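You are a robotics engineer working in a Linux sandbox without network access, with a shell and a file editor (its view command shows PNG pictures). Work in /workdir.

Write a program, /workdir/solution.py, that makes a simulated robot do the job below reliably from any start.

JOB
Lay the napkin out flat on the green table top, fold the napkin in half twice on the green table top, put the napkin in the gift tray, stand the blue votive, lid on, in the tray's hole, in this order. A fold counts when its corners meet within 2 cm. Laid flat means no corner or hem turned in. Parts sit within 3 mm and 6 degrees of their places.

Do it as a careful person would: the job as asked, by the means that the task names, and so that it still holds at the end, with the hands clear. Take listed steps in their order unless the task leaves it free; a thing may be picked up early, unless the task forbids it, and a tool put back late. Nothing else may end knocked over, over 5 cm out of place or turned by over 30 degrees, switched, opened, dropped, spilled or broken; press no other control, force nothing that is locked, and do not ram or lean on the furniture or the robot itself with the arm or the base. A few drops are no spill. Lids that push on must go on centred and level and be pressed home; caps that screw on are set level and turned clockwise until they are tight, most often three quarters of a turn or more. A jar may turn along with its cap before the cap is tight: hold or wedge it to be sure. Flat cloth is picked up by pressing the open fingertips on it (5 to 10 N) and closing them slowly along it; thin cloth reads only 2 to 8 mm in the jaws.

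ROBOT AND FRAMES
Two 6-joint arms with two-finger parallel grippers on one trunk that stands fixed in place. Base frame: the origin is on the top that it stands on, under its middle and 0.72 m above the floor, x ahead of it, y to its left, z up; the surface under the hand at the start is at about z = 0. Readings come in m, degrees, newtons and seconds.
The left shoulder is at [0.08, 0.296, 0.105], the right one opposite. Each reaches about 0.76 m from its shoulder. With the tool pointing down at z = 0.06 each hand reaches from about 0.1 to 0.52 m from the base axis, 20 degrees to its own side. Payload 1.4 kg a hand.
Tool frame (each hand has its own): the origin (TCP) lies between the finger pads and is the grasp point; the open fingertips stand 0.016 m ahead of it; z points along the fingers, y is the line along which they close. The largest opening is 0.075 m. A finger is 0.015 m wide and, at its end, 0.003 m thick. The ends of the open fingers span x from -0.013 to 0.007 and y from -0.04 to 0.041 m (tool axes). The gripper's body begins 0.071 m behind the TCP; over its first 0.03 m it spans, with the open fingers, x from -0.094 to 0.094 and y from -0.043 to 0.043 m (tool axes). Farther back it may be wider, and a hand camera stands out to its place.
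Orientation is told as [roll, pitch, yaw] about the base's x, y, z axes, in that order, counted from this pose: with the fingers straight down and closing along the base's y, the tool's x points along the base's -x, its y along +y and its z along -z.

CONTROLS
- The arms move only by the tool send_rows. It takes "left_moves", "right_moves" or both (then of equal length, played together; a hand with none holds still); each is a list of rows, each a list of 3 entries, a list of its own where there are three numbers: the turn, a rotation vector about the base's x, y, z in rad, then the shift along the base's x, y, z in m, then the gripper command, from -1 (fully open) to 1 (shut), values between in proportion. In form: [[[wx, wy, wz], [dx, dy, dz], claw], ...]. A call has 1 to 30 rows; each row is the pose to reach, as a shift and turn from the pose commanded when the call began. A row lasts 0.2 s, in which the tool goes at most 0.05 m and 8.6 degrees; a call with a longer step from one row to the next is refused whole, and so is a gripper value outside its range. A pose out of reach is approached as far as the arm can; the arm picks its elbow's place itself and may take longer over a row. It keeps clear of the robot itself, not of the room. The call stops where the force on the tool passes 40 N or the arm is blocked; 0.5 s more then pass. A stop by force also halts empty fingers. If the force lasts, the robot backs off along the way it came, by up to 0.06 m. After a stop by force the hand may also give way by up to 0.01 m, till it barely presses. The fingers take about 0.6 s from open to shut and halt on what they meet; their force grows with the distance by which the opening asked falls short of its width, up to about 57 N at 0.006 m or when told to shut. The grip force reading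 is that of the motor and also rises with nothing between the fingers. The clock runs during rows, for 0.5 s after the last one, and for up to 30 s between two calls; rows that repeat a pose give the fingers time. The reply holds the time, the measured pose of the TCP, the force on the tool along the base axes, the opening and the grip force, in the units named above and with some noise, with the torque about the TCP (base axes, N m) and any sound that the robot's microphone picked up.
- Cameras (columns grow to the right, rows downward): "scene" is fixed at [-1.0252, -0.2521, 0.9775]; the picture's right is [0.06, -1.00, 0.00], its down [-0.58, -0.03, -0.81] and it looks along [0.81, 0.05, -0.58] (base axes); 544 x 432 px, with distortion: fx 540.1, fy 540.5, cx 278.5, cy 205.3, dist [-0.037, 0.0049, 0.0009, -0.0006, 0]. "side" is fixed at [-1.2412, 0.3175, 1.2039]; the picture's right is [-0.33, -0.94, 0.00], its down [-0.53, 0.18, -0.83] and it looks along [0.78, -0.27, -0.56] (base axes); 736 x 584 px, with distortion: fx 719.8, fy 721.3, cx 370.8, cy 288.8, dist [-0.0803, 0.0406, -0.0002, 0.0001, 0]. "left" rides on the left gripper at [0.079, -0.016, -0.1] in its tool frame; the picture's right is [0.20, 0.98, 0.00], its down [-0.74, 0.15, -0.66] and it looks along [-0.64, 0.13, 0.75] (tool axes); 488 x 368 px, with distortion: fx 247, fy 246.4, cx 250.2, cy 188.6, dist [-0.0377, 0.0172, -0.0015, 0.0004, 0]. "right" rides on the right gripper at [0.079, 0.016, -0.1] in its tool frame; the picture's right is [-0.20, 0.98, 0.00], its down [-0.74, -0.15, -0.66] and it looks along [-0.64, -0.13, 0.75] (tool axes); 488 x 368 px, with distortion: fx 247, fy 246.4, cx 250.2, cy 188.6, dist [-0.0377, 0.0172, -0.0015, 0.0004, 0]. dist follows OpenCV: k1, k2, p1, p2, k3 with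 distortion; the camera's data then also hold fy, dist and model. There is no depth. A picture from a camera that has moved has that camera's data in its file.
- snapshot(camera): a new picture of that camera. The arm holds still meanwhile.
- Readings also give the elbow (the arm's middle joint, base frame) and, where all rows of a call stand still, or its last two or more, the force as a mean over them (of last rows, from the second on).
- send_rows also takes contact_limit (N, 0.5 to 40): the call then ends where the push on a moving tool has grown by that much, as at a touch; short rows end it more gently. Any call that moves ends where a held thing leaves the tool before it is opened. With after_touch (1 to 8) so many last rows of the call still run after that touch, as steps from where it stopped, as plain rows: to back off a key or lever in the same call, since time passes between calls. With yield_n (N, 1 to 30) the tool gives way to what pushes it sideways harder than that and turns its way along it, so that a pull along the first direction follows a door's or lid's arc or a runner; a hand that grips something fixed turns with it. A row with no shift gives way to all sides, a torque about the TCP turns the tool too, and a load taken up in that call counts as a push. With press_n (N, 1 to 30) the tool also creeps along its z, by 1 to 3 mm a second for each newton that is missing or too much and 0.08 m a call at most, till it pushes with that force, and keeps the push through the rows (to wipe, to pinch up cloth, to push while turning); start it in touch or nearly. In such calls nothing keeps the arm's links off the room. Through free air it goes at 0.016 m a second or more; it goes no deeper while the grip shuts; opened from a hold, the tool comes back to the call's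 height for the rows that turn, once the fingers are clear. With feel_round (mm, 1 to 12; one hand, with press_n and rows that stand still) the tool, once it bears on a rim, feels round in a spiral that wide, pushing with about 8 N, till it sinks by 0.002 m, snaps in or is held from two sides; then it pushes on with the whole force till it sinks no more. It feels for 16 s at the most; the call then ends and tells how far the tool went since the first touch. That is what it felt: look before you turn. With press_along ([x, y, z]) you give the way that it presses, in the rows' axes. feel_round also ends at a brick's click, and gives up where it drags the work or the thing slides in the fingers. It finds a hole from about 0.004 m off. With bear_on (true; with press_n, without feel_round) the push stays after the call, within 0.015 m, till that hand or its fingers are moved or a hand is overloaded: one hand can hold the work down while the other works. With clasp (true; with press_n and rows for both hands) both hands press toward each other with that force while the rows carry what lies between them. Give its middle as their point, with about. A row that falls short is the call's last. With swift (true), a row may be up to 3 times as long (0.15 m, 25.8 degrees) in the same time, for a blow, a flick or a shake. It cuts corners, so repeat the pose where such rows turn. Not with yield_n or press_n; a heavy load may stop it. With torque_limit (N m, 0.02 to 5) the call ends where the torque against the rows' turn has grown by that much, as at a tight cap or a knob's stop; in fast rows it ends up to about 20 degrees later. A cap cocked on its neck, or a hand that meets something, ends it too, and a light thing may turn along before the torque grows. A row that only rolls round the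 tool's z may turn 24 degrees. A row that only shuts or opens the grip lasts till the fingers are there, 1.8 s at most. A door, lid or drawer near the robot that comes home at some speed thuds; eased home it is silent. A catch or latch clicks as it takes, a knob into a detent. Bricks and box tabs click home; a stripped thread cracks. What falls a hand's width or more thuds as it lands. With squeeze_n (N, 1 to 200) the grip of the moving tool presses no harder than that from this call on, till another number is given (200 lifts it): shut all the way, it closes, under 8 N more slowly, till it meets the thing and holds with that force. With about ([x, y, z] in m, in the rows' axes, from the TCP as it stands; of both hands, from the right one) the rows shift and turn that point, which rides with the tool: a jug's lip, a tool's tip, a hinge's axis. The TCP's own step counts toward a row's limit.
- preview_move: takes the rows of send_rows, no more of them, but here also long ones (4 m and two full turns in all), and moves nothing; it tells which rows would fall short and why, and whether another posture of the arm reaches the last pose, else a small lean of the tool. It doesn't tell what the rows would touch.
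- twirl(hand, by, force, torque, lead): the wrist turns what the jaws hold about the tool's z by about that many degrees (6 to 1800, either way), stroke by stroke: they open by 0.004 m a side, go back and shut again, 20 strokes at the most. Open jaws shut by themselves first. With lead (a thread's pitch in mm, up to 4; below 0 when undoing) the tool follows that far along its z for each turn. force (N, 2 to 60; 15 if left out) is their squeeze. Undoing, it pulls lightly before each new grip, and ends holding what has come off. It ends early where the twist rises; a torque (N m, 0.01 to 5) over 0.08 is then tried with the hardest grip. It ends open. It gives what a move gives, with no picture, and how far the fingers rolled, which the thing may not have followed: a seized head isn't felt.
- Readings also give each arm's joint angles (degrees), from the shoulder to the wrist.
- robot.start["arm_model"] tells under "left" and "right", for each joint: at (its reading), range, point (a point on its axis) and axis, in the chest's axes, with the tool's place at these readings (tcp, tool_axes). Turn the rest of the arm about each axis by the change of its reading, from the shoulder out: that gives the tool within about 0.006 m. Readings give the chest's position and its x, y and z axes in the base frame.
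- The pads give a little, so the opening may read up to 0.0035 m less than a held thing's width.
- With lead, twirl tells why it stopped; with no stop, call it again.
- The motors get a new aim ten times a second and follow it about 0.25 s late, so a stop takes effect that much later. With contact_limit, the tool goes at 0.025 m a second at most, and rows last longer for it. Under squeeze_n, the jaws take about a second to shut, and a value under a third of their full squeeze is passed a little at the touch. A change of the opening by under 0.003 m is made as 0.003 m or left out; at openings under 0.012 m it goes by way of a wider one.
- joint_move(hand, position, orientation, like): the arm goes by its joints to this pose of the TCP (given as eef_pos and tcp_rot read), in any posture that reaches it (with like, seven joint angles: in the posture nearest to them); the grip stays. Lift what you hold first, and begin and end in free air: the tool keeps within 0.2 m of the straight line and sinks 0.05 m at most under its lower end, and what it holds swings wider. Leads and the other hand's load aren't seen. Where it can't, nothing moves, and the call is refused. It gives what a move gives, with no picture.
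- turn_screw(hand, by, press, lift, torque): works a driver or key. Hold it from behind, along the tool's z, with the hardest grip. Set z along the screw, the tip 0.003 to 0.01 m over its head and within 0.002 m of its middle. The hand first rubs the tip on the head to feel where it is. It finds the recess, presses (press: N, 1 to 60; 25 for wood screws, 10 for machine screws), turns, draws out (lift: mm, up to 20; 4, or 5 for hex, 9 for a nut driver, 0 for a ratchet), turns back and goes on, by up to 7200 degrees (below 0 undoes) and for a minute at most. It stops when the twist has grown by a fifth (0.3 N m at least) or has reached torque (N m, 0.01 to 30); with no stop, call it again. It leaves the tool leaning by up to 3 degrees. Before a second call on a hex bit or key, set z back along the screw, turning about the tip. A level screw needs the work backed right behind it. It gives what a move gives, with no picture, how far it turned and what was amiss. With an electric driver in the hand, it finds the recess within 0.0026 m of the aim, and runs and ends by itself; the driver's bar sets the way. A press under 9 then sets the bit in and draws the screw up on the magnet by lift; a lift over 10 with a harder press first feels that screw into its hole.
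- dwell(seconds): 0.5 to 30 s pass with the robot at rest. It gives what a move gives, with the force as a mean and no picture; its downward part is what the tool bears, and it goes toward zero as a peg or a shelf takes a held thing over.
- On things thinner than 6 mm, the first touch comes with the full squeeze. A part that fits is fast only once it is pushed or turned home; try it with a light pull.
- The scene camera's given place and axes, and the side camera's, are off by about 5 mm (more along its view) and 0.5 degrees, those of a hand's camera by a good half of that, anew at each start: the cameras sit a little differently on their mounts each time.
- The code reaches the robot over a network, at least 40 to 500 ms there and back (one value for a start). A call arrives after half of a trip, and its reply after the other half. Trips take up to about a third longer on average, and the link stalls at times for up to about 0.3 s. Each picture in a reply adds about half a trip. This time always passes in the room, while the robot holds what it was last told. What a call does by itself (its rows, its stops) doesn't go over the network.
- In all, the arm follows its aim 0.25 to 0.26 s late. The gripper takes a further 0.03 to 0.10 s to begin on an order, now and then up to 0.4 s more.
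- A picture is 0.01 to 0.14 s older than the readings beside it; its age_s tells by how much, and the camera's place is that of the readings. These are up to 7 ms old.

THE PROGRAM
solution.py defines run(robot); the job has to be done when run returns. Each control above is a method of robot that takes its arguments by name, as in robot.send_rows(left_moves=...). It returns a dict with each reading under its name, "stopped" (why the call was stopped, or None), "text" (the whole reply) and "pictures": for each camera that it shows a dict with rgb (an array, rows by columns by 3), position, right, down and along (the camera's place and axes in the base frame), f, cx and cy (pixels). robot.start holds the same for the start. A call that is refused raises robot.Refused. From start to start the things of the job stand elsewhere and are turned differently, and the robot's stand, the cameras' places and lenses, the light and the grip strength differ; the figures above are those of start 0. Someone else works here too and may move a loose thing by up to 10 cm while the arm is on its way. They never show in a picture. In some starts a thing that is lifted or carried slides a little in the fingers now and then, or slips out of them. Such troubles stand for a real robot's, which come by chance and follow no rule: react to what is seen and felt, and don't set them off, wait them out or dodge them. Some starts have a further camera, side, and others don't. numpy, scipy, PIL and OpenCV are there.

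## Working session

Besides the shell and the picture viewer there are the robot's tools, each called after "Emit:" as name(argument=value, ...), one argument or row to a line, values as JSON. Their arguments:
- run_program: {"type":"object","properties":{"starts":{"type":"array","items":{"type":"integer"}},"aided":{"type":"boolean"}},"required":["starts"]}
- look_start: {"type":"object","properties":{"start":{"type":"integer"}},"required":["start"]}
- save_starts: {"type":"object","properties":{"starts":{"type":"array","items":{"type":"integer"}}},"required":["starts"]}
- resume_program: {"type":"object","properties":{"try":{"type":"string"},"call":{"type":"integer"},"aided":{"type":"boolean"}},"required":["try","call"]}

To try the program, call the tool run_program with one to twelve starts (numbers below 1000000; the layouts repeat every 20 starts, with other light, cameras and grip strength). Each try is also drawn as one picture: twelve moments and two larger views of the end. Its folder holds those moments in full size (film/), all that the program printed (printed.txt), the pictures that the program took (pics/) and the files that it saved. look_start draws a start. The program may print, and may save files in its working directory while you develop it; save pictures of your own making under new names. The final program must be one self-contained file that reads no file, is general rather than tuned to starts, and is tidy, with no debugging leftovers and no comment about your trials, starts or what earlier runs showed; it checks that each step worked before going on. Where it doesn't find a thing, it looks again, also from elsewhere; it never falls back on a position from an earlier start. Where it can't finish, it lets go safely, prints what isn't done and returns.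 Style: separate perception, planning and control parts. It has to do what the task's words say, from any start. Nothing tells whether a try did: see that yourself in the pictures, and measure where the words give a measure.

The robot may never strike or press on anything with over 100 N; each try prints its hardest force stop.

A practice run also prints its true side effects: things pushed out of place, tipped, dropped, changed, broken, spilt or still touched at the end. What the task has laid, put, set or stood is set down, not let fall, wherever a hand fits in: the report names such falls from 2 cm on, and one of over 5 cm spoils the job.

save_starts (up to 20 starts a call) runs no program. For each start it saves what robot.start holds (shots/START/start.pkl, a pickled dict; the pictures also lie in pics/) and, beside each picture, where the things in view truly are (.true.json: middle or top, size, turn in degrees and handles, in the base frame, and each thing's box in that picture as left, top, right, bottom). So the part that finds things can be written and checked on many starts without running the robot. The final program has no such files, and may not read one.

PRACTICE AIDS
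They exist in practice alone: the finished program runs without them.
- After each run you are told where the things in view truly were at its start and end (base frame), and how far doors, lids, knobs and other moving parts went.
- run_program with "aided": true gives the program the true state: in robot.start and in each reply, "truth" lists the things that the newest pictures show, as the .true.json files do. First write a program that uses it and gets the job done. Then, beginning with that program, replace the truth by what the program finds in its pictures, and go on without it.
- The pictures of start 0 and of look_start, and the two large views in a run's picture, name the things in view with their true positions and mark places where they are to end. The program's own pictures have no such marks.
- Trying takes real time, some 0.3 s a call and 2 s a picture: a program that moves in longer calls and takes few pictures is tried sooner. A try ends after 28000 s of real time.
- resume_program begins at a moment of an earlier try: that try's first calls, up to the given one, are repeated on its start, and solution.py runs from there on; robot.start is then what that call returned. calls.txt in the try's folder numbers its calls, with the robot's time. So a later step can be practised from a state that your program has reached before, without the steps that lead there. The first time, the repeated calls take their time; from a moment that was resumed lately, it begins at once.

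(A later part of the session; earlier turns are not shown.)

```bash
cd /workdir; cat src/m_hands.py src/p_job.py lib/dev.py lib/exp.py lib/x.py lib/fake.py /tmp/w/f.py
```

```text
class Hands:
    """What the hands do with cloth."""

    PINCH_PRESS, RELEASE_PRESS = 6, 3
    THINNEST = 0.0004

    def __init__(self, motion, eyes):
        self.motion, self.eyes = motion, eyes

    def park(self, hand):
        motion, arm = self.motion, self.motion.arms[hand]
        point = at_height(arm.chain.foot + [0.14, SIGN[hand] * 0.12], 0.16)
        if np.linalg.norm(motion.aim(hand)[0] - point) > 0.01:
            motion.travel({hand: arm.reach(point, arm.easy_axes(point, arm.facing(point))[None])[0][0]}, FULL_OPENING)

    def holds_cloth(self, hand):
        return self.THINNEST < self.motion.reading(hand, "opening") < 0.02

    def hover(self, hand, q, height=0.085):
        """Brings the open hand above where it is in posture q."""
        motion, arm = self.motion, self.motion.arms[hand]
        point, axes = arm.tip(q)
        above, miss = arm.follow(point + UP * height, axes, q, motion.balls(OTHER[hand]))
        return miss < 0.02 and not motion.travel(hand, above, FULL_OPENING, floor=height - 0.01)

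    def look_again(self, hand, hold):
        """The hold as the hand sees it from close by; None if the cloth is no longer there."""
        view = ClothView(self.eyes.picture(hand), hold.point, 0.08, self.eyes.open_table)
        near = [c for c in view.corners() if np.linalg.norm(c.point - hold.point) < 0.025] if hold.corner else []
        if near:
            corner = min(near, key=lambda c: np.linalg.norm(c.point - hold.point) - 0.02 * c.score)
            return Hold(corner.point, hold.inward, hold.line, hold.margin, corner)
        return None if view.at(view.table, [hold.point + 0.035 * heading(hold.inward)])[0] > 0.5 else hold

    def touch_down(self, places):
        self.motion.go({h: Move(at_height(p, -0.008)) for h, p in places.items()}, speed=0.025, contact_limit=4)

    def press(self, moves, force):
        """Plays the moves of fingers that stand on the table, keeping up their push."""
        self.motion.go({h: [Move(opening=self.motion.opening[h]), *m] for h, m in moves.items()},
                       least_rows=3, rest=1, press_n=force, press_along=[0, 0, -1])

    def pinch(self, hand, hold, q):
        """Pinches up the cloth; returns the hold as it was taken, or None."""
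        motion, axes = self.motion, self.motion.arms[hand].tip(q)[1]
        hold = self.look_again(hand, hold) if self.hover(hand, q) else None
        if hold is None:
            return None
        yaw = yaw_of(axes)
        start, end = hold.open_place(yaw), hold.shut_place(yaw)
        motion.go({hand: [Move(at_height(start, 0.045), axes, Hold.OPENING), Move(at_height(start, 0.009))]}, speed=0.12)
        self.touch_down({hand: start})
        z = motion.aim(hand)[0][2]
        self.press({hand: [Move(at_height((start + end) / 2, z), opening=Hold.OPENING / 2), Move(at_height(end, z), opening=0.0)]},
                   self.PINCH_PRESS)
        return hold if self.holds_cloth(hand) else None

    def unpinch(self, shifts):
        """Sets the shut fingers on the table and opens them there while the hands shift, which smooths the pinch out."""
        motion = self.motion
        self.touch_down({h: motion.aim(h)[0] for h in shifts})
        self.press({h: [Move(motion.aim(h)[0] + at_height(shift, 0.0) * share, opening=(Hold.OPENING + 0.004) * share)
                        for share in (0.5, 1.0)] for h, shift in shifts.items()}, self.RELEASE_PRESS)
        motion.go({h: Move(motion.aim(h)[0] + UP * 0.06) for h in shifts}, speed=0.12)

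    def put_down(self):
        """Lowers whatever the hands hold to the table and lets go."""
        motion = self.motion
        for hand in HANDS:
            if motion.opening[hand] < 0.02:
                point, axes = motion.aim(hand)
                low = np.array([np.clip(point[0], 0.13, 0.3), point[1], 0.01])
                if self.holds_cloth(hand):
                    motion.go({hand: Move(low, motion.arms[hand].easy_axes(low, yaw_of(axes)))})
                motion.go({hand: Move(opening=Hold.OPENING)}, least_rows=3)
                motion.go({hand: Move(motion.aim(hand)[0] + UP * 0.05)})

    def easy_move(self, hand, point, yaw):
        """A move to the point with a yaw as near to that one as the wrist allows."""
        arm, point = self.motion.arms[hand], np.array(point, float)
        facing = arm.facing(point)
        return Move(point, arm.easy_axes(point, facing + np.clip(wrap(yaw - facing), -1.8, 1.8)))

    def streak(self, hand, hold, q):
        """Hangs the cloth from one pinch and draws it out along the table."""
        self.park(OTHER[hand])
        if self.pinch(hand, hold, q):
            motion, sign = self.motion, SIGN[hand]
            point, axes = motion.aim(hand)
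            yaw = yaw_of(axes) - sign * np.pi / 2 - hold.inward
            way = [(-0.12, 0.46), (-0.08, 0.39), (0.1, 0.2), (0.27, 0.04), (0.32, 0.007)]
            moves = [self.easy_move(hand, [0.22, sign * y, z], yaw) for y, z in way]
            lift = self.easy_move(hand, at_height(point, 0.12), yaw_of(axes))
            if not (motion.go({hand: [lift, moves[0]]}, speed=0.22, rest=1) or motion.go({hand: moves[1:]}, speed=0.22)):
                self.unpinch({hand: np.zeros(2)})
                return True
        self.put_down()
        return False

    def pinch_both(self, carry):
        """Pinches at both holds, first with the hand that is out."""
        first = min(HANDS, key=lambda h: abs(self.motion.aim(h)[0][1]))
        self.park(OTHER[first])
        return all(self.pinch(h, carry.holds[h], carry.take[h]) for h in (first, OTHER[first]))

    def spread(self, spread):
        """Hangs the cloth from two pinches, draws it taut and lays it down."""
        if self.pinch_both(spread.carry) and self._hang_and_lay(spread):
            self.unpinch({h: -1.15 * goal.gather(yaw_of(spread.carry.lay[h])) for h, goal in spread.carry.goals.items()})
            return True
        self.put_down()
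        return False

    def _hang_and_lay(self, spread):
        motion, carry = self.motion, spread.carry
        points, yaws = ({h: part(motion.aim(h)) for h in HANDS} for part in (lambda a: a[0], lambda a: yaw_of(a[1])))
        ends = {h: carry.goals[h].shut_place(yaw_of(carry.lay[h])) for h in HANDS}
        turns = {h: carry.goals[h].inward - carry.holds[h].inward for h in HANDS}
        line, middle = (points["left"] - points["right"])[:2], (points["left"] + points["right"])[:2] / 2
        widest = ends["left"][1] - ends["right"][1] - 0.004
        gap = widest - (spread.widest - spread.width)
        hang = np.array([0.375 if spread.edge == NEAR_EDGE else 0.068, 0.0])
        height = 0.32 if spread.widest == SIDE else 0.36

        def both(centre, z, gap, done=1.0):
            across = gap / 2 * heading(np.pi / 2 + (1 - done) * wrap(bearing(line) - np.pi / 2))
            return {h: self.easy_move(h, at_height(centre + SIGN[h] * across, z), yaws[h] + done * turns[h]) for h in HANDS}

        def through(*stages, **options):
            return motion.go({h: [stage[h] for stage in stages] for h in HANDS}, **options)

        first_gap, over = min(np.linalg.norm(line), gap), np.array([0.21, 0.0])
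        if through({h: Move(points[h] + UP * 0.04) for h in HANDS}, both((2 * middle + over) / 3, 0.15, first_gap, 0.35),
                   both((middle + 2 * over) / 3, 0.25, (first_gap + gap) / 2, 0.7), both(over, height, gap), speed=0.2):
            return False
        if gap < widest - 0.002:
            through(both(over, height, widest), contact_limit=6)
            gap = min(motion.tip("left")[0][1] - motion.tip("right")[0][1] - 0.008, widest)
        ends = {h: np.array([ends[h][0], SIGN[h] * gap / 2]) for h in HANDS}
        start = both(hang, height, gap)
        return not (through(start, speed=0.15, rest=3) or through(
            {h: Move(at_height(start[h].point, 0.3)) for h in HANDS},
            {h: Move(at_height(0.95 * ends[h] + 0.05 * start[h].point[:2], 0.022), carry.lay[h]) for h in HANDS},
            {h: Move(at_height(ends[h], 0.008)) for h in HANDS}, speed=0.2))
class Job:
    """The steps of the job, each checked by looking."""

    def __init__(self, motion, eyes):
        self.motion, self.eyes = motion, eyes
        self.hands = Hands(motion, eyes)

    def survey(self, targets, least_views=1):
        """Looks at the napkin until its whole outline has been seen."""
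        napkin = ClothMap([0.2, 0.0], 0.4, self.eyes.open_table)
        hand = min(HANDS, key=lambda h: abs(self.motion.aim(h)[0][1] - targets[:, 1].mean()))
        for count in range(1, 5):
            self.hands.park(OTHER[hand])
            napkin.add(self.eyes.look(hand, targets))
            rim = napkin.unseen_rim()
            if napkin.area < 0.004:
                targets = disc_points([0.2, SIGN[hand] * 0.15], 0.25)
            elif len(rim) >= 60:
                targets = np.vstack([napkin.points[::len(napkin.points) // 8], rim[::len(rim) // 24]])
            elif count >= least_views:
                break
            if count < least_views or napkin.area < 0.004 or targets[:, 1].mean() * SIGN[hand] < -0.12:
                hand = OTHER[hand]
        return napkin

    @staticmethod
    def lies_flat(napkin):
        box, filled = napkin.rectangle()
        sides = np.linalg.norm(box - np.roll(box, 1, 0), axis=1)
        corners = [c.point for c in napkin.corners() if c.score > 0.35]
        return (filled > 0.93 and np.all(np.abs(sides - SIDE) < 0.014) and len(corners) >= 4
                and cdist(box, corners).min(1).max() < 0.016)

    def flatten(self):
        scene = ClothView(self.eyes.scene, [0.2, 0.0], 0.4, self.eyes.open_table, z=0.02)
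        napkin = self.survey(disc_points(scene.points[scene.cloth].mean(0), 0.15), least_views=2)
        tried = []
        for _ in range(self.ROUNDS):
            if self.lies_flat(napkin):
                return napkin
            spread = best_spread(napkin, self.motion.arms, 0.25)
            if spread:
                self.hands.spread(spread)
                targets = disc_points([0.21, 0.0], 0.19)
            else:
                hand, hold, q = best_streak(napkin, self.motion.arms, tried)
                tried = [] if self.hands.streak(hand, hold, q) else tried + [hold.point]
                targets = np.vstack([disc_points([0.22, SIGN[hand] * y], 0.1) for y in (0.0, 0.2)])
            napkin = self.survey(targets)
        return napkin
    ROUNDS = 4
import pickle, glob, numpy as np, builtins, time, copy
for f in sorted(glob.glob('/workdir/src/[a-y]_*.py')): exec(compile(open(f).read(),f,'exec'))
np.set_printoptions(precision=3,suppress=True,linewidth=170)
S0=pickle.load(open('/workdir/shots/0/start.pkl','rb'));MODEL=S0['arm_model']
R=np.radians
def log(*a,**k):
    with open('log.txt','a') as f: builtins.print(*a,file=f,**k)
def slim(r): return {k:v for k,v in r.items() if k not in('pictures','text','arm_model','truth')}
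class DevEyes(Eyes):
    """saves every prepared view"""
    def __init__(s,m,start): s.shots=[];s.tag='start';s.truth=start.get('truth');super().__init__(m,start)
    def picture(s,c):
        r=s.motion.robot.snapshot(camera=c);s.truth=r.get('truth');return s._prepare(c,r['pictures'][c])
    def _prepare(s,c,p):
        v=super()._prepare(c,p)
        rec=dict(cam=c,tag=s.tag,pic=p,truth=s.truth,state=slim(s.motion.reply),place=v.place,axes=v.axes,free=np.packbits(v.free),tint=v.colours.tint)
        with open('shots.pkl','ab') as f: pickle.dump(rec,f)
        v.index=len(s.shots);s.shots.append(1);return v
    def nap(s):
        for t in s.truth or []:
            if t['name']=='napkin':return t
def load_shots(run):
    out=[]
    with open(f'/workdir/runs/{run}/shots.pkl','rb') as f:
        while True:
            try: out.append(pickle.load(f))
            except EOFError: break
    return out[0] if isinstance(out[0],list) else out
def view_of(s):
    v=View(s['pic'])
    if 'place' in s:
        v.place,v.axes=s['place'],s['axes'];v.free=np.unpackbits(s['free'])[:v.free.size].reshape(v.free.shape)>0
    v.colours=Colours(v,s.get('tint'));return v
def truth_of(s,name='napkin'):
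    for t in s['truth'] or []:
        if t['name']==name:return t
def say(m,h,tag=''):
    L=m.reply;log(tag,h,L['clock'],'aim',m.aim(h)[0],'tip',m.tip(h)[0],'F',L[h+'_force'],'open',L[h+'_opening'],L[h+'_gripper_force'],(L['stopped'] or '')[:70])
"""development wrappers: logging of every step"""
from dev import *
import dev
L,Rr=HANDS
class Spy:
    def __init__(s,rb): s.rb=rb;s.start=rb.start;s.Refused=rb.Refused
    def __getattr__(s,k):
        f=getattr(s.rb,k)
        def g(**o):
            r=f(**o)
            st=r.get('stopped');short=[l for l in r.get('text','').split('\n') if 'short' in l or 'keep' in l or 'sound' in l.lower()]
            if (st and 'contact_limit' not in o) or short: log('   !',k,r.get('clock'),(st or '')[:160],[x[:200] for x in short])
            return r
        return g
def wrapm(obj,name,after,before=None):
    f=getattr(obj,name)
    def g(*a,**k):
        if before:before(*a,**k)
        r=f(*a,**k);after(r,*a,**k);return r
    setattr(obj,name,g)
def setup(robot,resume=None):
    st=robot.start;m=Motion(Spy(robot),MODEL)
    if st['clock']>0:
        K=pickle.load(open(f'/workdir/runs/{resume}/calib.pkl','rb'))
        for h in HANDS:
            o=m.reply[h+'_opening'];m.opening[h]=0 if o<.012 else o
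        e=DevEyes.__new__(DevEyes);e.motion=m;e.shots=[];e.tag='';e.truth=st.get('truth');e.tints,room,e.calibration=K
        e.cameras=e.calibration.cameras;e.room=Room(room.table_back,[a.chain.foot for a in m.arms.values()])
        for h,a in e.calibration.arms.items():m.arms[h].offset,m.arms[h].base,m.arms[h].room=a.offset,a.base,e.room
        e.calibration.arms=m.arms
    else: e=DevEyes(m,st)
    J=Job(m,e);H=J.hands;n=[0];clock=lambda:m.reply['clock']
    def pre(*a,**k): e.tag=f's{n[0]}';n[0]+=1
    def sv(M,*a,**k):
        pickle.dump((e.tints,e.room,e.calibration),open('calib.pkl','wb'));T=e.nap();cs=M.corners();out=[]
        for c in cs:
            t=None
            if T:
                P=np.array(T['own_corners']);G=c.eye+(P-c.eye)*((c.eye[2]-.001)/(c.eye[2]-P[:,2:]));d=np.linalg.norm(G[:,:2]-c.point,axis=1)
                if d.min()<.012:t=int(d.argmin())
            if c.score>.2 or t is not None:out.append(f"{c.score:.2f}{'W' if c.hem else 'O'}{c.hemmed_side}:{t}")
        box,fill=M.rectangle() if M.area>.004 else (np.zeros((4,2)),0)
        log('SURVEY',e.tag,clock(),'views',len(M.views),'area %.2f fill %.2f'%(M.area/.09,fill),np.linalg.norm(box[1:3]-box[:2],axis=1),T and T['lies_open'],*out);e.tag='close'
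    wrapm(J,'survey',sv,pre)
    wrapm(H,'look_again',lambda r,h,hold:log('   close',h,r and (1000*(r.point-hold.point)).round(1),r and r.corner and round(r.corner.score,2)))
    wrapm(H,'touch_down',lambda r,P:log('   touch',{h:(1000*m.tip(h)[0][2]).round(1).item() for h in P}))
    def pl(r,h,hold,q):
        ax=m.arms[h].tip(q)[1];log('  pinch',h,clock(),hold.point,'lean %.0f rel %.0f'%(np.degrees(np.arcsin(ax[2,0])),np.degrees(wrap(yaw_of(ax)+np.pi/2-hold.inward,np.pi))),'tip',m.tip(h)[0],m.reply[h+'_opening'],'OK' if r else 'FAIL')
    wrapm(H,'pinch',pl)
    wrapm(H,'spread',lambda r,s:log(' spread done',r,clock()),lambda s:log('SPREAD promise %.2f width %.3f-%.3f edge %.2f cost %.2f'%(s.promise,s.width,s.widest,s.edge,s.carry.cost)))
    wrapm(H,'streak',lambda r,*a:log(' streak done',r,clock()),lambda h,hold,q:log('STREAK',h,round(hold.corner.score,2)))
    def gl(r,goals,*a,**k):
        if r and 'contact_limit' not in k:log('   go:',r[:60],{h:m.aim(h)[0] for h in goals})
        if k.get('contact_limit')==6:log('   stretch',bool(r),m.tip(L)[0]-m.tip(Rr)[0],m.reply['left_force'],m.reply['right_force'])
    wrapm(m,'go',gl);wrapm(m,'travel',lambda r,h,*a,**k:r and log('   travel:',h,r[:60]))
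    return J
"""helpers for single experiments"""
from exp import *
def nap(e,cam='scene'):
    e.picture(cam);T=e.nap();P=np.array(T['own_corners']);log('TRUTH',e.tag,e.motion.reply['clock'],T['lies_open'],(1000*P).round().astype(int).tolist());return P
def drag(J,strokes,force=3,yaws=None):
    m,H=J.motion,J.hands
    for h,(a,b) in strokes.items():
        p=at_height(a,.05);arm=m.arms[h];ax=arm.easy_axes(p,arm.facing(p) if yaws is None else yaws[h])
        q,_=arm.follow(p+UP*.04,ax,arm.reach(p,ax[None])[0][0],m.balls(OTHER[h]));m.travel({h:q},0.0,floor=.06)
    m.go({h:Move(at_height(a,.014)) for h,(a,b) in strokes.items()},speed=.12)
    H.touch_down({h:a for h,(a,b) in strokes.items()})
    H.press({h:[Move(at_height(b,m.aim(h)[0][2]))] for h,(a,b) in strokes.items()},force)
    for h in strokes:say(m,h,'dragged')
    m.go({h:Move(m.aim(h)[0]+UP*.06) for h in strokes},speed=.12)
def view(J,tag,h,c,r):
    J.eyes.tag=tag;J.eyes.look({h:disc_points(c,r)});T=J.eyes.nap();P=np.array(T['own_corners']);log('TRUTH',tag,J.motion.reply['clock'],T['lies_open'],(1000*P).round().astype(int).tolist());return P
def grip_at(J,h,hold,yaw):
    g=Grips(J.motion.arms[h],hold,np.array([yaw]),None);return g.q[0]
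def corner_hold(P,i,margin=.01):
    inw=unit(unit(P[(i+1)%4]-P[i])+unit(P[(i-1)%4]-P[i]));return Hold(P[i],bearing(inw),0,margin)
def shot(J,tag,*hs):
    J.eyes.tag=tag
    for h in hs:J.eyes.picture(h)
    T=J.eyes.nap();P=np.array(T['own_corners']);log('TRUTH',tag,J.motion.reply['clock'],T['lies_open'],(1000*P).round().astype(int).tolist());J.eyes.tag='close';return P
def post(J,h,p,ax):
    q,ok=J.motion.arms[h].reach(at_height(p,.004),ax[None]);assert ok[0],(h,p);return q[0]
def iron(J,h,corner,inw,yaw,depth=.05,force=3):
    m,H=J.motion,J.hands;a=corner+depth*heading(inw);ax=tool_axes(yaw);q=post(J,h,a,ax)
    above,_=m.arms[h].follow(at_height(a,.08),ax,q,m.balls(OTHER[h]));m.travel({h:above},0.0,floor=.07)
    m.go({h:Move(at_height(a,.012),ax)},speed=.12);H.touch_down({h:a});z=m.aim(h)[0][2]
    H.press({h:[Move(at_height(a-s*.0375*heading(inw),z),opening=.075*s) for s in(.33,.66,1)]},force);say(m,h,'ironed')
    m.go({h:Move(m.aim(h)[0]+UP*.08)},speed=.15)
def mid_pinch(J,pts,axs,opening=.036,force=6):
    m,H=J.motion,J.hands
    for h in pts:
        q=post(J,h,pts[h],axs[h]);above,miss=m.arms[h].follow(at_height(pts[h],.08),axs[h],q,m.balls(OTHER[h]));m.travel({h:above},opening,floor=.07)
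    m.go({h:Move(at_height(pts[h],.014),axs[h]) for h in pts},speed=.12)
    for h in pts:H.touch_down({h:pts[h]})
    H.press({h:[Move(opening=opening/2),Move(opening=0)] for h in pts},force)
    for h in pts:say(m,h,'pinched')

def both_views(J,tag,c=(.215,0),r=.16):
    J.eyes.tag=tag;J.eyes.look({h:np.array([[c[0]+a*r,c[1]+SIGN[h]*b*r,0] for a,b in[(-1,0),(-1,.5),(-1,1),(-.5,1),(0,1),(.5,1),(1,1),(1,.5),(1,0),(0,.3)]]) for h in HANDS})
    T=J.eyes.nap();P=np.array(T['own_corners']);log('TRUTH',tag,J.motion.reply['clock'],T['lies_open'],(1000*P).round().astype(int).tolist(),(1000*np.linalg.norm(P-np.roll(P,1,0),axis=1)).round());J.eyes.tag='close';return P
def press(J,moves,force,settle=5,**o):
    m=J.motion;paths,_=m.plan(moves,least_rows=3)
    return m.play({h:[(m.aimed_joints(h),m.opening[h])]*settle+p for h,p in paths.items()},rest=1,press_n=force,press_along=[0,0,-1],**o)
def pinch2(J,starts,ends,axs,opening=.036,force=6,**o):
    m=J.motion;qs={}
    for h in starts:
        qs[h],_=m.arms[h].follow(at_height(starts[h],.07),axs[h],post(J,h,starts[h],axs[h]),None)
    m.travel(qs,opening,floor=.06)
    m.go({h:[Move(tip_over(starts[h],.02,axs[h]),axs[h]),Move(tip_over(starts[h],.006,axs[h]))] for h in starts},speed=.12,least_rows=2)
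    for h in starts:say(m,h,'down')
    press(J,{h:[Move(m.aim(h)[0]+at_height(ends[h]-starts[h],0)*s,opening=opening*(1-s)) for s in(.5,1)] for h in starts},force,**o)
    for h in starts:say(m,h,'pinched')
def lean_axes(yaw,apart,toward):
    """lean `apart` about the closing axis, then lean toward"""
    return turn([toward[1],-toward[0],0.])@turn(yaw*UP)@TOOL_DOWN@turn([0,apart,0])
def fold1(J,P,bias=.003):
    m=J.motion
    a,b=(P[1]+P[2])/2,(P[0]+P[3])/2;d=unit(a-b);line=bearing(d);near=heading(line+np.pi/2)
    pts={L:a-.018*d+bias*near,Rr:b+.018*d+bias*near};yaws={L:line-np.pi,Rr:line};AP=-.2
    pinch2(J,pts,pts,{h:lean_axes(yaws[h],AP,(0,0)) for h in HANDS})
    t={h:m.tip(h)[0] for h in HANDS};c0=(t[L]+t[Rr])[:2]/2;half=np.linalg.norm(t[L]-t[Rr])/2+.003
    def at(c,z,sw=0,lean=0):
        return {h:Move(at_height(c+SIGN[h]*half*heading(line+sw),z),lean_axes(yaws[h]+sw,AP,heading(line+sw-np.pi/2)*lean)) for h in HANDS}
    def thru(*st,**o):return m.go({h:[s[h] for s in st] for h in HANDS},**o)
    sw=R(90)-line;X=lambda x:np.array([x,0.])
    thru(at(c0,.1),at(X(.25),.165,sw,.3),at(X(.335),.16,sw,.6),speed=.15,rest=2);shot(J,'top',L)
    thru(at(X(.30),.125,sw,.6),at(X(.175),.025,sw,.3),at(X(.15),.012,sw,0),speed=.15)
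    return half
def fold2(J,c,yaw=0,bias=.007,op=.06):
    m=J.motion;c=np.array(c)+[0,bias]
    pinch2(J,{Rr:c},{Rr:c},{Rr:tool_axes(yaw)},opening=op)
def tighten(J,hs):
    m=J.motion
    for _ in range(3):
        weak=[h for h in hs if m.reading(h,'gripper_force')<35]
        if not weak:break
        m.play({h:[(m.aimed_joints(h),o) for o in(.00375,0,0)] for h in weak})
        for h in weak:say(m,h,'tightened')
def box_of(J,v,c):
    M=ClothMap(c,.25,J.eyes.open_table);M.add(v);b,f=M.rectangle();log('box',(1000*b).round().tolist(),round(f,2),(1000*np.linalg.norm(b-np.roll(b,1,0),axis=1)).round());return b
import os
def variant(name):
    n=0
    while True:
        try: os.makedirs(f'/workdir/data/var/{name}/{n}');log('VARIANT',n);return n
        except FileExistsError: n+=1
def spread_of(P): return round(1000*cdist(P[:,:2],P[:,:2]).max())
def pair_at(c,line,half,z,apart,tilt=0,yawoff=None):
    """hands on a line through c; left at the + end. tilt: fingers point to the right of the line"""
    out={}
    for h in HANDS:
        g=lambda v:v[h] if isinstance(v,dict) else v
        yaw=line-(np.pi if h==L else 0)+(g(yawoff) if yawoff else 0)
        out[h]=Move(at_height(np.asarray(c)+SIGN[h]*half*heading(line),z),lean_axes(yaw,-g(apart),heading(line-np.pi/2)*g(tilt)))
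    return out
def thru(m,*st,**o):
    r=m.go({h:[s[h] for s in st] for h in HANDS},**o)
    if r:log('thru',r)
def report(m,tag,want=None):
    log(tag,'room %.3f'%m.arms[L].room_beside(m.aimed_joints(L),m.balls(Rr)),*[f"{h[0]} {m.aim(h)[0]} z{m.aim(h)[1][:,2]} q{np.degrees(m.aimed_joints(h)).round().astype(int)} dev{np.degrees(np.linalg.norm(turn_vector(want[h].axes@m.aim(h)[1].T))).round() if want else ''}" for h in HANDS])
def at_pt(m,h,p,yaw,extra=(0,0)):
    """easy axes plus an extra lean"""
    p=np.array(p,float);ax=m.arms[h].easy_axes(p,yaw);return Move(p,turn([extra[1],-extra[0],0.])@ax)
def unpinch(J,shifts,opening=.05,force=3):
    m=J.motion
    press(J,{h:[Move(m.aim(h)[0]+at_height(d,0)*opening/2*s,opening=opening*s) for s in(.4,.7,1)] for h,d in shifts.items()},force)
    m.go({h:Move(m.aim(h)[0]+UP*.05) for h in shifts},speed=.15)
def tight2(J,h,fake=False):
    m=J.motion
    for k in range(3):
        if fake or m.reading(h,'opening')<.004:return True
        o=m.reading(h,'opening')+.003+.003*k
        m.go({h:[Move(m.aim(h)[0]+UP*.001,opening=o),Move(opening=0)]},least_rows=2);say(m,h,'tightened')
    return m.reading(h,'opening')<.004
"""kinematic stand-in for the robot: checks rows and returns saved pictures"""
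from dev import *
class Fake:
    class Refused(Exception):pass
    def __init__(s,n=0):
        s.start=pickle.load(open(f'/workdir/shots/{n}/start.pkl','rb'));s.m=Motion(s,MODEL);s.r=slim(s.start);s.q={h:s.m.read_joints(h) for h in HANDS};s.worst=1
        s.cams={h:HandCamera(View(s.start['pictures'][h]),*s.m.arms[h].chain.pose(s.q[h])) for h in HANDS}
        for a in s.m.arms.values():a.room=Room(3,[])if 0 else Room(3,[np.array([5,5.])])
    def send_rows(s,left_moves=None,right_moves=None,**o):
        for h,rows in(('left',left_moves),('right',right_moves)):
            if not rows:continue
            a=s.m.arms[h];p0,r0=a.chain.pose(s.q[h]);pp,pr=p0,r0;assert len(rows)<=30
            for w,d,c in rows:
                p,r=p0+d,turn(w)@r0;k=3 if o.get('swift') else 1;assert np.linalg.norm(p-pp)<.05*k and np.linalg.norm(turn_vector(r@pr.T))<R(8.6)*k;pp,pr=p,r
                for _ in range(8):
                    pos,ax,pts,sp,_b=a.chain.state(s.q[h]);J=np.vstack([np.cross(sp,pos-pts).T,sp.T]);s.q[h]=s.q[h]+np.linalg.lstsq(J,np.r_[p-pos,turn_vector(r@ax.T)],rcond=1e-3)[0]
                if 'contact_limit' in o and a.tip(s.q[h])[0][2]<.003:break
            s.r[h+'_eef_pos']=list(a.chain.pose(s.q[h])[0]);s.r[h+'_joint angles']=list(np.insert(np.degrees(s.q[h]),2,0));s.r[h+'_opening']=max((1-c)/2*.075,.0015)
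        s.r['clock']=round(s.r['clock']+.2*len(left_moves or right_moves)+.7,1);s.r['stopped']='touch' if 'contact_limit' in o else None
        return dict(s.r)
    def snapshot(s,camera):
        p=dict(s.start['pictures'][camera])
        if camera in HANDS:
            pos,ax=s.m.arms[camera].chain.pose(s.q[camera]);c=s.cams[camera];p['position']=pos+ax@c.place;p['right'],p['down'],p['along']=c.axes@ax.T
            v=View(p);u=np.dstack(np.meshgrid(np.arange(488.),np.arange(368.)));P=v.on_level(u.reshape(-1,2)).reshape(368,488,3)
            img=np.zeros((368,488,3),np.uint8)+np.uint8([150,140,135]);img[(P[...,0]>-.052)&(P[...,0]<.446)&(P[...,1]>-1.005)&(P[...,1]<.366)]=[140,158,138]
            cen,ang=s.napkin;Q=(P[...,:2]-cen)@np.array([heading(ang),heading(ang+np.pi/2)]).T+.15;ins=np.all((Q>0)&(Q<.3),-1)
            img[ins]=[200,105,80];img[ins&(Q[...,0]%.0375<.0094)]=[225,205,190];p['rgb']=cv2.GaussianBlur(img,(0,0),.8)
        return dict(pictures={camera:p})
    napkin=(np.array([.207,0]),.0)
def verbose(m):
    old=m.go
    def go(goals,speed=.18,least_rows=1,**o):
        P,miss=m.plan(goals,speed,least_rows)
        if miss>.004:
            print('MISS',round(miss,3))
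            for i in range(0,len(next(iter(P.values()))) if miss>.012 else 0,3):
                print('  ',*[f"{h[0]} {m.arms[h].tip(P[h][i][0])[0]} {np.degrees(P[h][i][0]).round()} {m.arms[h].clearance(P[h][i][0],m.arms[OTHER[h]].balls(P[OTHER[h]][i][0]) if OTHER[h] in P else m.balls(OTHER[h])):.3f}" for h in P])
        return old(goals,speed,least_rows,**o)
    m.go=go
import sys;sys.path.insert(0,'/workdir/lib');sys.path.insert(0,'/workdir')
import os;os.chdir('/tmp/w')
from x import *
import x,exp,dev
from fake import *
for f in('log.txt','shots.pkl'):
    if os.path.exists(f):os.remove(f)
import solution
S=load_shots(sys.argv[1])[int(sys.argv[2]) if len(sys.argv)>2 else -1]
F=Fake(int(sys.argv[1].split('start')[1])%20);F.start=dict(F.start,**S['state'],truth=S['truth']);F.r=slim(F.start)
F.m.reply=F.start;F.q={h:F.m.read_joints(h) for h in HANDS}
old=F.snapshot;F.snapshot=lambda camera:dict(old(camera),truth=S['truth'])
solution.FAKE=True;os_=solution.setup
def su(*a,**k):
    J=os_(*a,**k);verbose(J.motion);J.eyes.calibration.fit=lambda:None;J.eyes.calibration.KEPT=999;return J
solution.setup=su
try:solution.run(F)
finally:print(open('log.txt').read())
```

```bash
cd /workdir; for r in 021 033 037 038 039; do echo "=== $r"; cat runs/${r}_start4/solution.py; done; cat runs/039_start4/log.txt | tail -30
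```

```text
=== 021
import sys; sys.path.insert(0,'/workdir/lib')
from x import *
def run(robot):
    J=setup(robot,'013_start4');m,e,H=J.motion,J.eyes,J.hands;e.tag='close'
    def thru(*st,**o):return m.go({h:[s[h] for s in st] for h in HANDS},**o)
    gap=m.tip(L)[0][1]-m.tip(Rr)[0][1]
    def at(x,z,g=None,vert=False):
        out={}
        for h in HANDS:
            p=np.array([x,SIGN[h]*(g or gap)/2,z]);out[h]=Move(p,tool_axes(0) if vert else m.arms[h].easy_axes(p,0))
        return out
    def rep(t):
        e.tag=t;nap(e);log('   tips',m.tip(L)[0],m.tip(Rr)[0],m.reply['left_force'],m.reply['right_force'],m.reply['left_opening'],m.reply['right_opening'])
    thru(at(.09,.05),at(.2,.22),at(.24,.35),speed=.22);rep('hang')
    robot.dwell(seconds=2);rep('hang+2')
    for d in (.01,.02):
        thru(at(.24,.35,gap+d),rest=1);rep(f'wider {d}')
    gap+=.008
    m.ROW_SHIFT,m.ROW_TURN=.145,R(25)
    thru(at(.24,.44),at(.24,.44),at(.24,.33),at(.24,.44),at(.24,.33),at(.24,.44),at(.24,.35),speed=.7,swift=True,rest=2);rep('updown')
    thru(at(.32,.35),at(.19,.35),at(.32,.35),at(.19,.35),at(.26,.35),speed=.7,swift=True,rest=4);rep('shaken')
    m.ROW_SHIFT,m.ROW_TURN=.046,R(8.2)
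    low=min(np.array(e.nap()['own_corners'])[2:,2]);hang=.35-low;log('hang',hang)
    thru(at(.38,hang+.012),speed=.15,rest=3);rep('ready')
    thru(at(.33,hang-.03),at(.12,.035),at(.085,.016,vert=True),at(.076,.008,vert=True),speed=.15);rep('laid')
    press(J,{h:[Move(m.aim(h)[0]+np.array([0,SIGN[h]*.025*s,0]),opening=.05*s) for s in(.4,.7,1)] for h in HANDS},3)
    P=both_views(J,'A')
=== 033
import sys; sys.path.insert(0,'/workdir/lib')
from x import *
FAKE=False
def run(robot):
    J=setup(robot,'013_start4');m,e,H=J.motion,J.eyes,J.hands;e.tag='close'
    P=np.array(e.nap()['own_corners'])[:,:2];P[2,0]+=.025
    a,b=(P[1]+P[2])/2,(P[0]+P[3])/2;line=bearing(P[2]+P[3]-P[0]-P[1])+np.pi/2;c=(a+b)/2+heading(line-np.pi/2)*.003;half=np.linalg.norm(a-b)/2-.018
    g=pair_at(c,line,half,0,.25);pts={h:g[h].point[:2] for h in HANDS};log(pts)
    pinch2(J,pts,pts,{h:g[h].axes for h in HANDS});tighten(J,HANDS)
    t={h:m.tip(h)[0] for h in HANDS};half=np.linalg.norm(t[L]-t[Rr])/2+.003
    al=R(15);C=np.array([.228,-.025]);l1=R(90)+al;E=C-.068*heading(al);on=lambda s:E+s*heading(al);AP={L:.4,Rr:.25}
    w=pair_at(on(.17),l1-R(3),half,.16,.25,.65)
    thru(m,pair_at(c,line,half,.1,.25),pair_at([.26,0],line+al/2,half,.165,.25,.3),w,speed=.15,rest=2);report(m,'top',w);shot(J,'top',L)
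    w=pair_at(E,l1,half,.012,AP,.5)
    thru(m,pair_at(on(.137),l1,half,.125,.25,.6),pair_at(on(.022),l1,half,.025,AP,.5),w,speed=.15);report(m,'end',w);shot(J,'end',L,Rr)
    m.go({h:Move(m.aim(h)[0]-at_height(.012*heading(al),0),opening=.024) for h in HANDS},least_rows=4)
    m.go({h:Move(m.aim(h)[0]+at_height(-.02*heading(al),.06)) for h in HANDS})
    P=both_views(J,'fold1',C,.12)[:,:2]
    if FAKE:P=np.array([C+.078*heading(al)+s*.156*heading(l1) for s in(-1,1,1,-1)])
    line=bearing(P[1]+P[2]-P[0]-P[3])-np.pi/2;far=P.mean(0);c=far-.078*heading(line)+heading(line+np.pi/2)*.003;log(c,np.degrees(line))
    AP={L:R(18),Rr:R(35)};g=pair_at(c,line,.06,0,AP);pts={h:g[h].point[:2] for h in HANDS}
    p=np.array([.2,-.3,.17]);m.travel({Rr:m.arms[Rr].reach(p,m.arms[Rr].easy_axes(p,.7)[None])[0][0]})
    pinch2(J,{L:pts[L]},{L:pts[L]},{L:g[L].axes},opening=.04);tighten(J,[L]);shot(J,'A',L)
    wait=pair_at(c,line,.06,0,AP,R(35))[L].axes;m.go({L:Move(at_height(m.aim(L)[0],.011),wait)});report(m,'wait')
    pinch2(J,{Rr:pts[Rr]},{Rr:pts[Rr]},{Rr:g[Rr].axes},opening=.04);tighten(J,[Rr]);report(m,'B',g);shot(J,'B',Rr)
    t={h:m.tip(h)[0] for h in HANDS};half=np.linalg.norm((t[L]-t[Rr])[:2])/2+.002;c=(t[L]+t[Rr])[:2]/2;log(half)
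    w=pair_at(c+[-.005,0],line+R(10),half,.09,{L:R(22),Rr:R(35)},{L:R(25),Rr:0});thru(m,w,speed=.12);report(m,'up',w)
    w=pair_at([.23,-.01],R(55),half,.16,R(32),.2);thru(m,w,speed=.12);report(m,'up',w)
    w=pair_at([.33,0],R(90),half,.16,R(32),.55);thru(m,pair_at([.26,0],R(90),half,.165,R(32),.3),w,speed=.12,rest=2);report(m,'top',w);shot(J,'top2',L)
    w=pair_at([.16,0],R(90),half,.014,R(30),.45)
    thru(m,pair_at([.297,0],R(90),half,.125,R(30),.5),pair_at([.182,0],R(90),half,.027,R(30),.45),w,speed=.15);report(m,'end',w);shot(J,'end2',L,Rr)
    m.go({h:Move(m.aim(h)[0]-[.012,0,0],opening=.026) for h in HANDS},least_rows=4)
    m.go({h:Move(m.aim(h)[0]+[-.02,SIGN[h]*.02,.06]) for h in HANDS})
    log(spread_of(both_views(J,'fold2',(.23,0),.09)))
=== 037
import sys; sys.path.insert(0,'/workdir/lib')
from x import *
FAKE=False
def run(robot):
    J=setup(robot,'013_start4');m,e,H=J.motion,J.eyes,J.hands;e.tag='close'
    P=np.array(e.nap()['own_corners'])[:,:2]
    line=bearing(P[1]+P[2]-P[0]-P[3])-np.pi/2;far=P.mean(0);c=far-.085*heading(line)+heading(line+np.pi/2)*.003;log(c,np.degrees(line))
    g=pair_at(c,line,.056,0,{L:R(0),Rr:0});pts={h:g[h].point[:2] for h in HANDS}
    p=np.array([.22,.2,.15]);m.travel({L:m.arms[L].reach(p,m.arms[L].easy_axes(p,-1.9)[None])[0][0]},.045)
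    pinch2(J,{Rr:pts[Rr]},{Rr:pts[Rr]},{Rr:g[Rr].axes},opening=.04,squeeze_n=52);tight2(J,Rr,FAKE);report(m,'A',g);shot(J,'A',Rr)
    w=pair_at(c,line,.056,0,R(50),0,R(15));m.go({Rr:Move(at_height(m.aim(Rr)[0],.014),w[Rr].axes)});report(m,'wait',w)
    pinch2(J,{L:pts[L]},{L:pts[L]},{L:g[L].axes},opening=.05,squeeze_n=52);tight2(J,L,FAKE);report(m,'B',g);shot(J,'B',L)
    if m.reading(L,'opening')>.004:return
    t={h:m.tip(h)[0] for h in HANDS};half=np.linalg.norm((t[L]-t[Rr])[:2])/2+.003;c=(t[L]+t[Rr])[:2]/2;log(half)
    w=pair_at(c+[-.005,0],line+R(10),half,.09,{L:R(15),Rr:R(42)},{L:R(15),Rr:0});thru(m,w,speed=.12);report(m,'up',w)
    w=pair_at([.23,-.01],R(55),half,.16,R(32),.2);thru(m,w,speed=.12);report(m,'up',w)
    w=pair_at([.335,0],R(90),half,.17,R(30),.55);thru(m,pair_at([.26,0],R(90),half,.175,R(32),.3),w,speed=.12,rest=2);report(m,'top',w);shot(J,'top2',L)
    w=pair_at([.165,0],R(90),half,.014,R(30),.45)
    thru(m,pair_at([.302,0],R(90),half,.125,R(30),.5),pair_at([.187,0],R(90),half,.027,R(30),.45),w,speed=.15);report(m,'end',w);shot(J,'end2',L,Rr)
    m.go({h:Move(m.aim(h)[0]-[.012,0,0],opening=.026) for h in HANDS},least_rows=4)
    m.go({h:Move(m.aim(h)[0]+[-.01,SIGN[h]*.03,.06]) for h in HANDS})
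    log(spread_of(both_views(J,'fold2',(.23,0),.09)))
=== 038
import sys; sys.path.insert(0,'/workdir/lib')
from x import *
FAKE=False
def run(robot):
    J=setup(robot,'013_start4');m,e,H=J.motion,J.eyes,J.hands;e.tag='close'
    P=np.array(e.nap()['own_corners'])[:,:2]
    line=bearing(P[1]+P[2]-P[0]-P[3])-np.pi/2;far=P.mean(0);c=far-.085*heading(line)+heading(line+np.pi/2)*.003;log(c,np.degrees(line))
    g=pair_at(c,line,.056,0,{L:R(0),Rr:0});pts={h:g[h].point[:2] for h in HANDS}
    p=np.array([.22,.2,.15]);m.travel({L:m.arms[L].reach(p,m.arms[L].easy_axes(p,-1.9)[None])[0][0]},.045)
    pinch2(J,{Rr:pts[Rr]},{Rr:pts[Rr]},{Rr:g[Rr].axes},opening=.04,squeeze_n=52);tight2(J,Rr,FAKE);report(m,'A',g);
    w=pair_at(c,line,.056,0,R(50),0,R(15));m.go({Rr:Move(at_height(m.aim(Rr)[0],.014),w[Rr].axes)});report(m,'wait',w)
    pinch2(J,{L:pts[L]},{L:pts[L]},{L:g[L].axes},opening=.05,squeeze_n=52);tight2(J,L,FAKE);report(m,'B',g);pass
    if m.reading(L,'opening')>.004:return
    t={h:m.tip(h)[0] for h in HANDS};half=np.linalg.norm((t[L]-t[Rr])[:2])/2+.003;c=(t[L]+t[Rr])[:2]/2;log(half)
    w=pair_at(c+[-.005,0],line+R(10),half,.09,{L:R(15),Rr:R(42)},{L:R(15),Rr:0});thru(m,w,speed=.12);report(m,'up',w)
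    ga=R(15);l2=R(90)+ga;E=np.array([.177,-.06]);on=lambda s:E+s*heading(ga)
    w=pair_at([.23,-.02],R(58),half,.16,R(32),.2);thru(m,w,speed=.12);report(m,'up',w)
    w=pair_at(on(.17),l2,half,.17,R(30),.55);thru(m,pair_at([.265,-.03],R(95),half,.175,R(32),.3),w,speed=.12,rest=2);report(m,'top',w);shot(J,'top2',L)
    w=pair_at(E,l2,half,.014,R(30),.45)
    thru(m,pair_at(on(.137),l2,half,.125,R(30),.5),pair_at(on(.022),l2,half,.027,R(30),.45),w,speed=.15);report(m,'end',w)
    m.go({h:Move(m.aim(h)[0]-at_height(.012*heading(ga),0),opening=.026) for h in HANDS},least_rows=4)
    m.go({h:Move(m.aim(h)[0]+at_height(-.01*heading(ga)+SIGN[h]*.03*heading(l2),.06)) for h in HANDS})
    H.park(L);c=on(.062);e.tag='fold2';v=e.look({Rr:disc_points(c,.12)})[0];log(spread_of(shot(J,'fold2')))
    b=box_of(J,v,c) if not FAKE else np.array([c+.11*heading(ga+R(45+90*k)) for k in range(4)])
    k=min(range(4),key=lambda k:abs(wrap(bearing(b[(k+1)%4]-b[k])-ga)));O,M=b[k],b[(k+1)%4];u=unit(M-O);n=np.array([-u[1],u[0]])
    op=.066;end=O+.09*u+.014*n;yaw=max(bearing(u)-R(90),m.arms[Rr].facing(end)-R(112));u=heading(yaw+R(90));log('yaw',np.degrees(yaw),end)
    pinch2(J,{Rr:end-op/2*u},{Rr:end},{Rr:tool_axes(yaw)},opening=op,squeeze_n=52);shot(J,'C',Rr);report(m,'C')
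    dy=R(-90)-(bearing(M-O)-R(90));yw=lambda s:yaw+dy*s
    m.go({Rr:[Move(at_height(end-.025*n,.03)),at_pt(m,Rr,[.275,-.28,.045],yw(.4)),at_pt(m,Rr,[.235,-.42,.05],yw(1.3))]},speed=.15);log(spread_of(shot(J,'D',Rr)))
    m.go({Rr:[at_pt(m,Rr,[.218,-.5,.08],yw(1.1)),at_pt(m,Rr,[.218,-.66,.08],yw(1)),at_pt(m,Rr,[.218,-.74,.045],yw(1)),at_pt(m,Rr,[.218,-.778,.018],yw(1))]},speed=.15);log(spread_of(shot(J,'E',Rr)));report(m,'E')
    unpinch(J,{Rr:-heading(yw(1)+R(90))},opening=op+.004);say(m,Rr,'released')
    e.tag='tray';e.look({Rr:disc_points([.21,-.7],.12)});log(spread_of(shot(J,'tray')))
=== 039
import sys; sys.path.insert(0,'/workdir/lib')
from x import *
FAKE=False
def run(robot):
    J=setup(robot,'013_start4');m,e,H=J.motion,J.eyes,J.hands;e.tag='close'
    half=.0598
    def rel(tag,ga,*hs):
        e.tag=tag if hs else 'close'
        for h in hs or [L]:e.picture(h)
        P=np.array(e.nap()['own_corners']);t=m.tip(L)[0];Q=(P-[t[0],t[1],0])@np.array([[np.cos(ga),-np.sin(ga),0],[np.sin(ga),np.cos(ga),0],[0,0,1]])
        log(tag,(1000*Q).round().astype(int).tolist(),'top-bottom',(500*(Q[0]+Q[3]-Q[1]-Q[2])[:2]).round(),'spread',spread_of(P),'room %.3f'%m.arms[L].room_beside(m.aimed_joints(L),m.balls(Rr)))
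    def lay(tag,ga,E,ap=30,tilts=(.55,.5,.45,.45),dh=0,path=((.17,.17),(.137,.125),(.022,.027),(0,.014)),speed=.15,first=False):
        ga=R(ga);l2=R(90)+ga;on=lambda s:np.array(E)+s*heading(ga);st=[pair_at(on(s),l2,half+dh,z,R(ap),t) for (s,z),t in zip(path,tilts)]
        if not first:
            thru(m,pair_at(on(.07),l2,half+dh,.15,R(ap),.4),pair_at(on(.12),l2,half+dh,.19,R(ap),.5),st[0],speed=.2,rest=2)
        rel(' hang',ga);thru(m,*st[1:],speed=speed);rel(tag,ga,L)
    lay('A',15,[.177,-.06],first=True)
    lay('B',0,[.165,0])
    lay('tight',0,[.165,0],dh=.004)
    lay('ap22',0,[.165,0],ap=22,dh=.002)
    lay('tilt up',0,[.17,0],ap=24,dh=.002,tilts=(.4,.45,.6,.65),path=((.15,.17),(.115,.125),(.022,.03),(0,.018)))
    lay('shallow',0,[.16,0],ap=24,dh=.002,path=((.18,.17),(.175,.14),(.06,.05),(0,.014)))
    lay('A again',15,[.177,-.06])
    ga=R(15);l2=ga+R(90)
    m.go({h:Move(m.aim(h)[0]-at_height(.012*heading(ga),0),opening=.026) for h in HANDS},least_rows=4);rel('open',ga,L)
    m.go({h:Move(m.aim(h)[0]+at_height(-.01*heading(ga)+SIGN[h]*.03*heading(l2),.06)) for h in HANDS});rel('away',ga,L)
 hang [[25, 12, 34], [-1, 5, 23], [-3, 6, 19], [28, 19, 53]] top-bottom [29. 10.] spread 34 room 0.032
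A [[132, 27, 3], [136, 8, 1], [126, 20, 2], [118, 28, 6]] top-bottom [-6. 13.] spread 26 room 0.034
 hang [[22, 16, 41], [8, 12, 32], [6, 12, 28], [27, 18, 58]] top-bottom [17.  5.] spread 22 room 0.037
B [[130, 28, 4], [131, 18, 1], [128, 24, 2], [115, 33, 6]] top-bottom [-7.  9.] spread 22 room 0.037
 hang [[22, 13, 41], [2, 12, 31], [0, 10, 26], [23, 26, 61]] top-bottom [21.  8.] spread 28 room 0.045
tight [[134, 23, 3], [134, 11, 2], [131, 16, 2], [110, 44, 3]] top-bottom [-10.  20.] spread 41 room 0.045
 hang [[20, 11, 38], [2, 11, 28], [1, 9, 23], [22, 35, 61]] top-bottom [19. 13.] spread 33 room 0.011
ap22 [[131, 25, 4], [136, 17, 1], [131, 22, 1], [110, 46, 3]] top-bottom [-13.  16.] spread 39 room 0.008
 hang [[25, 13, 39], [7, 14, 30], [5, 10, 24], [25, 36, 62]] top-bottom [19. 13.] spread 33 room 0.019
tilt up [[130, 20, 4], [129, 15, 1], [125, 19, 1], [108, 43, 3]] top-bottom [-8. 14.] spread 35 room 0.013
 hang [[21, 11, 37], [2, 16, 28], [0, 13, 22], [24, 34, 60]] top-bottom [21.  8.] spread 32 room 0.019
shallow [[133, 23, 5], [134, 16, 1], [130, 22, 1], [109, 44, 4]] top-bottom [-11.  14.] spread 38 room 0.008
 hang [[24, 13, 41], [11, 17, 33], [8, 12, 26], [28, 30, 63]] top-bottom [16.  7.] spread 27 room 0.027
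A again [[132, 27, 5], [128, 23, 2], [126, 27, 1], [108, 47, 4]] top-bottom [-7. 12.] spread 32 room 0.034
open [[144, 27, 4], [140, 23, 2], [138, 28, 1], [121, 48, 3]] top-bottom [-6. 12.] spread 31 room 0.029
away [[154, -2, 4], [150, -6, 2], [148, -1, 1], [133, 19, 3]] top-bottom [-5. 12.] spread 30 room 0.075
```

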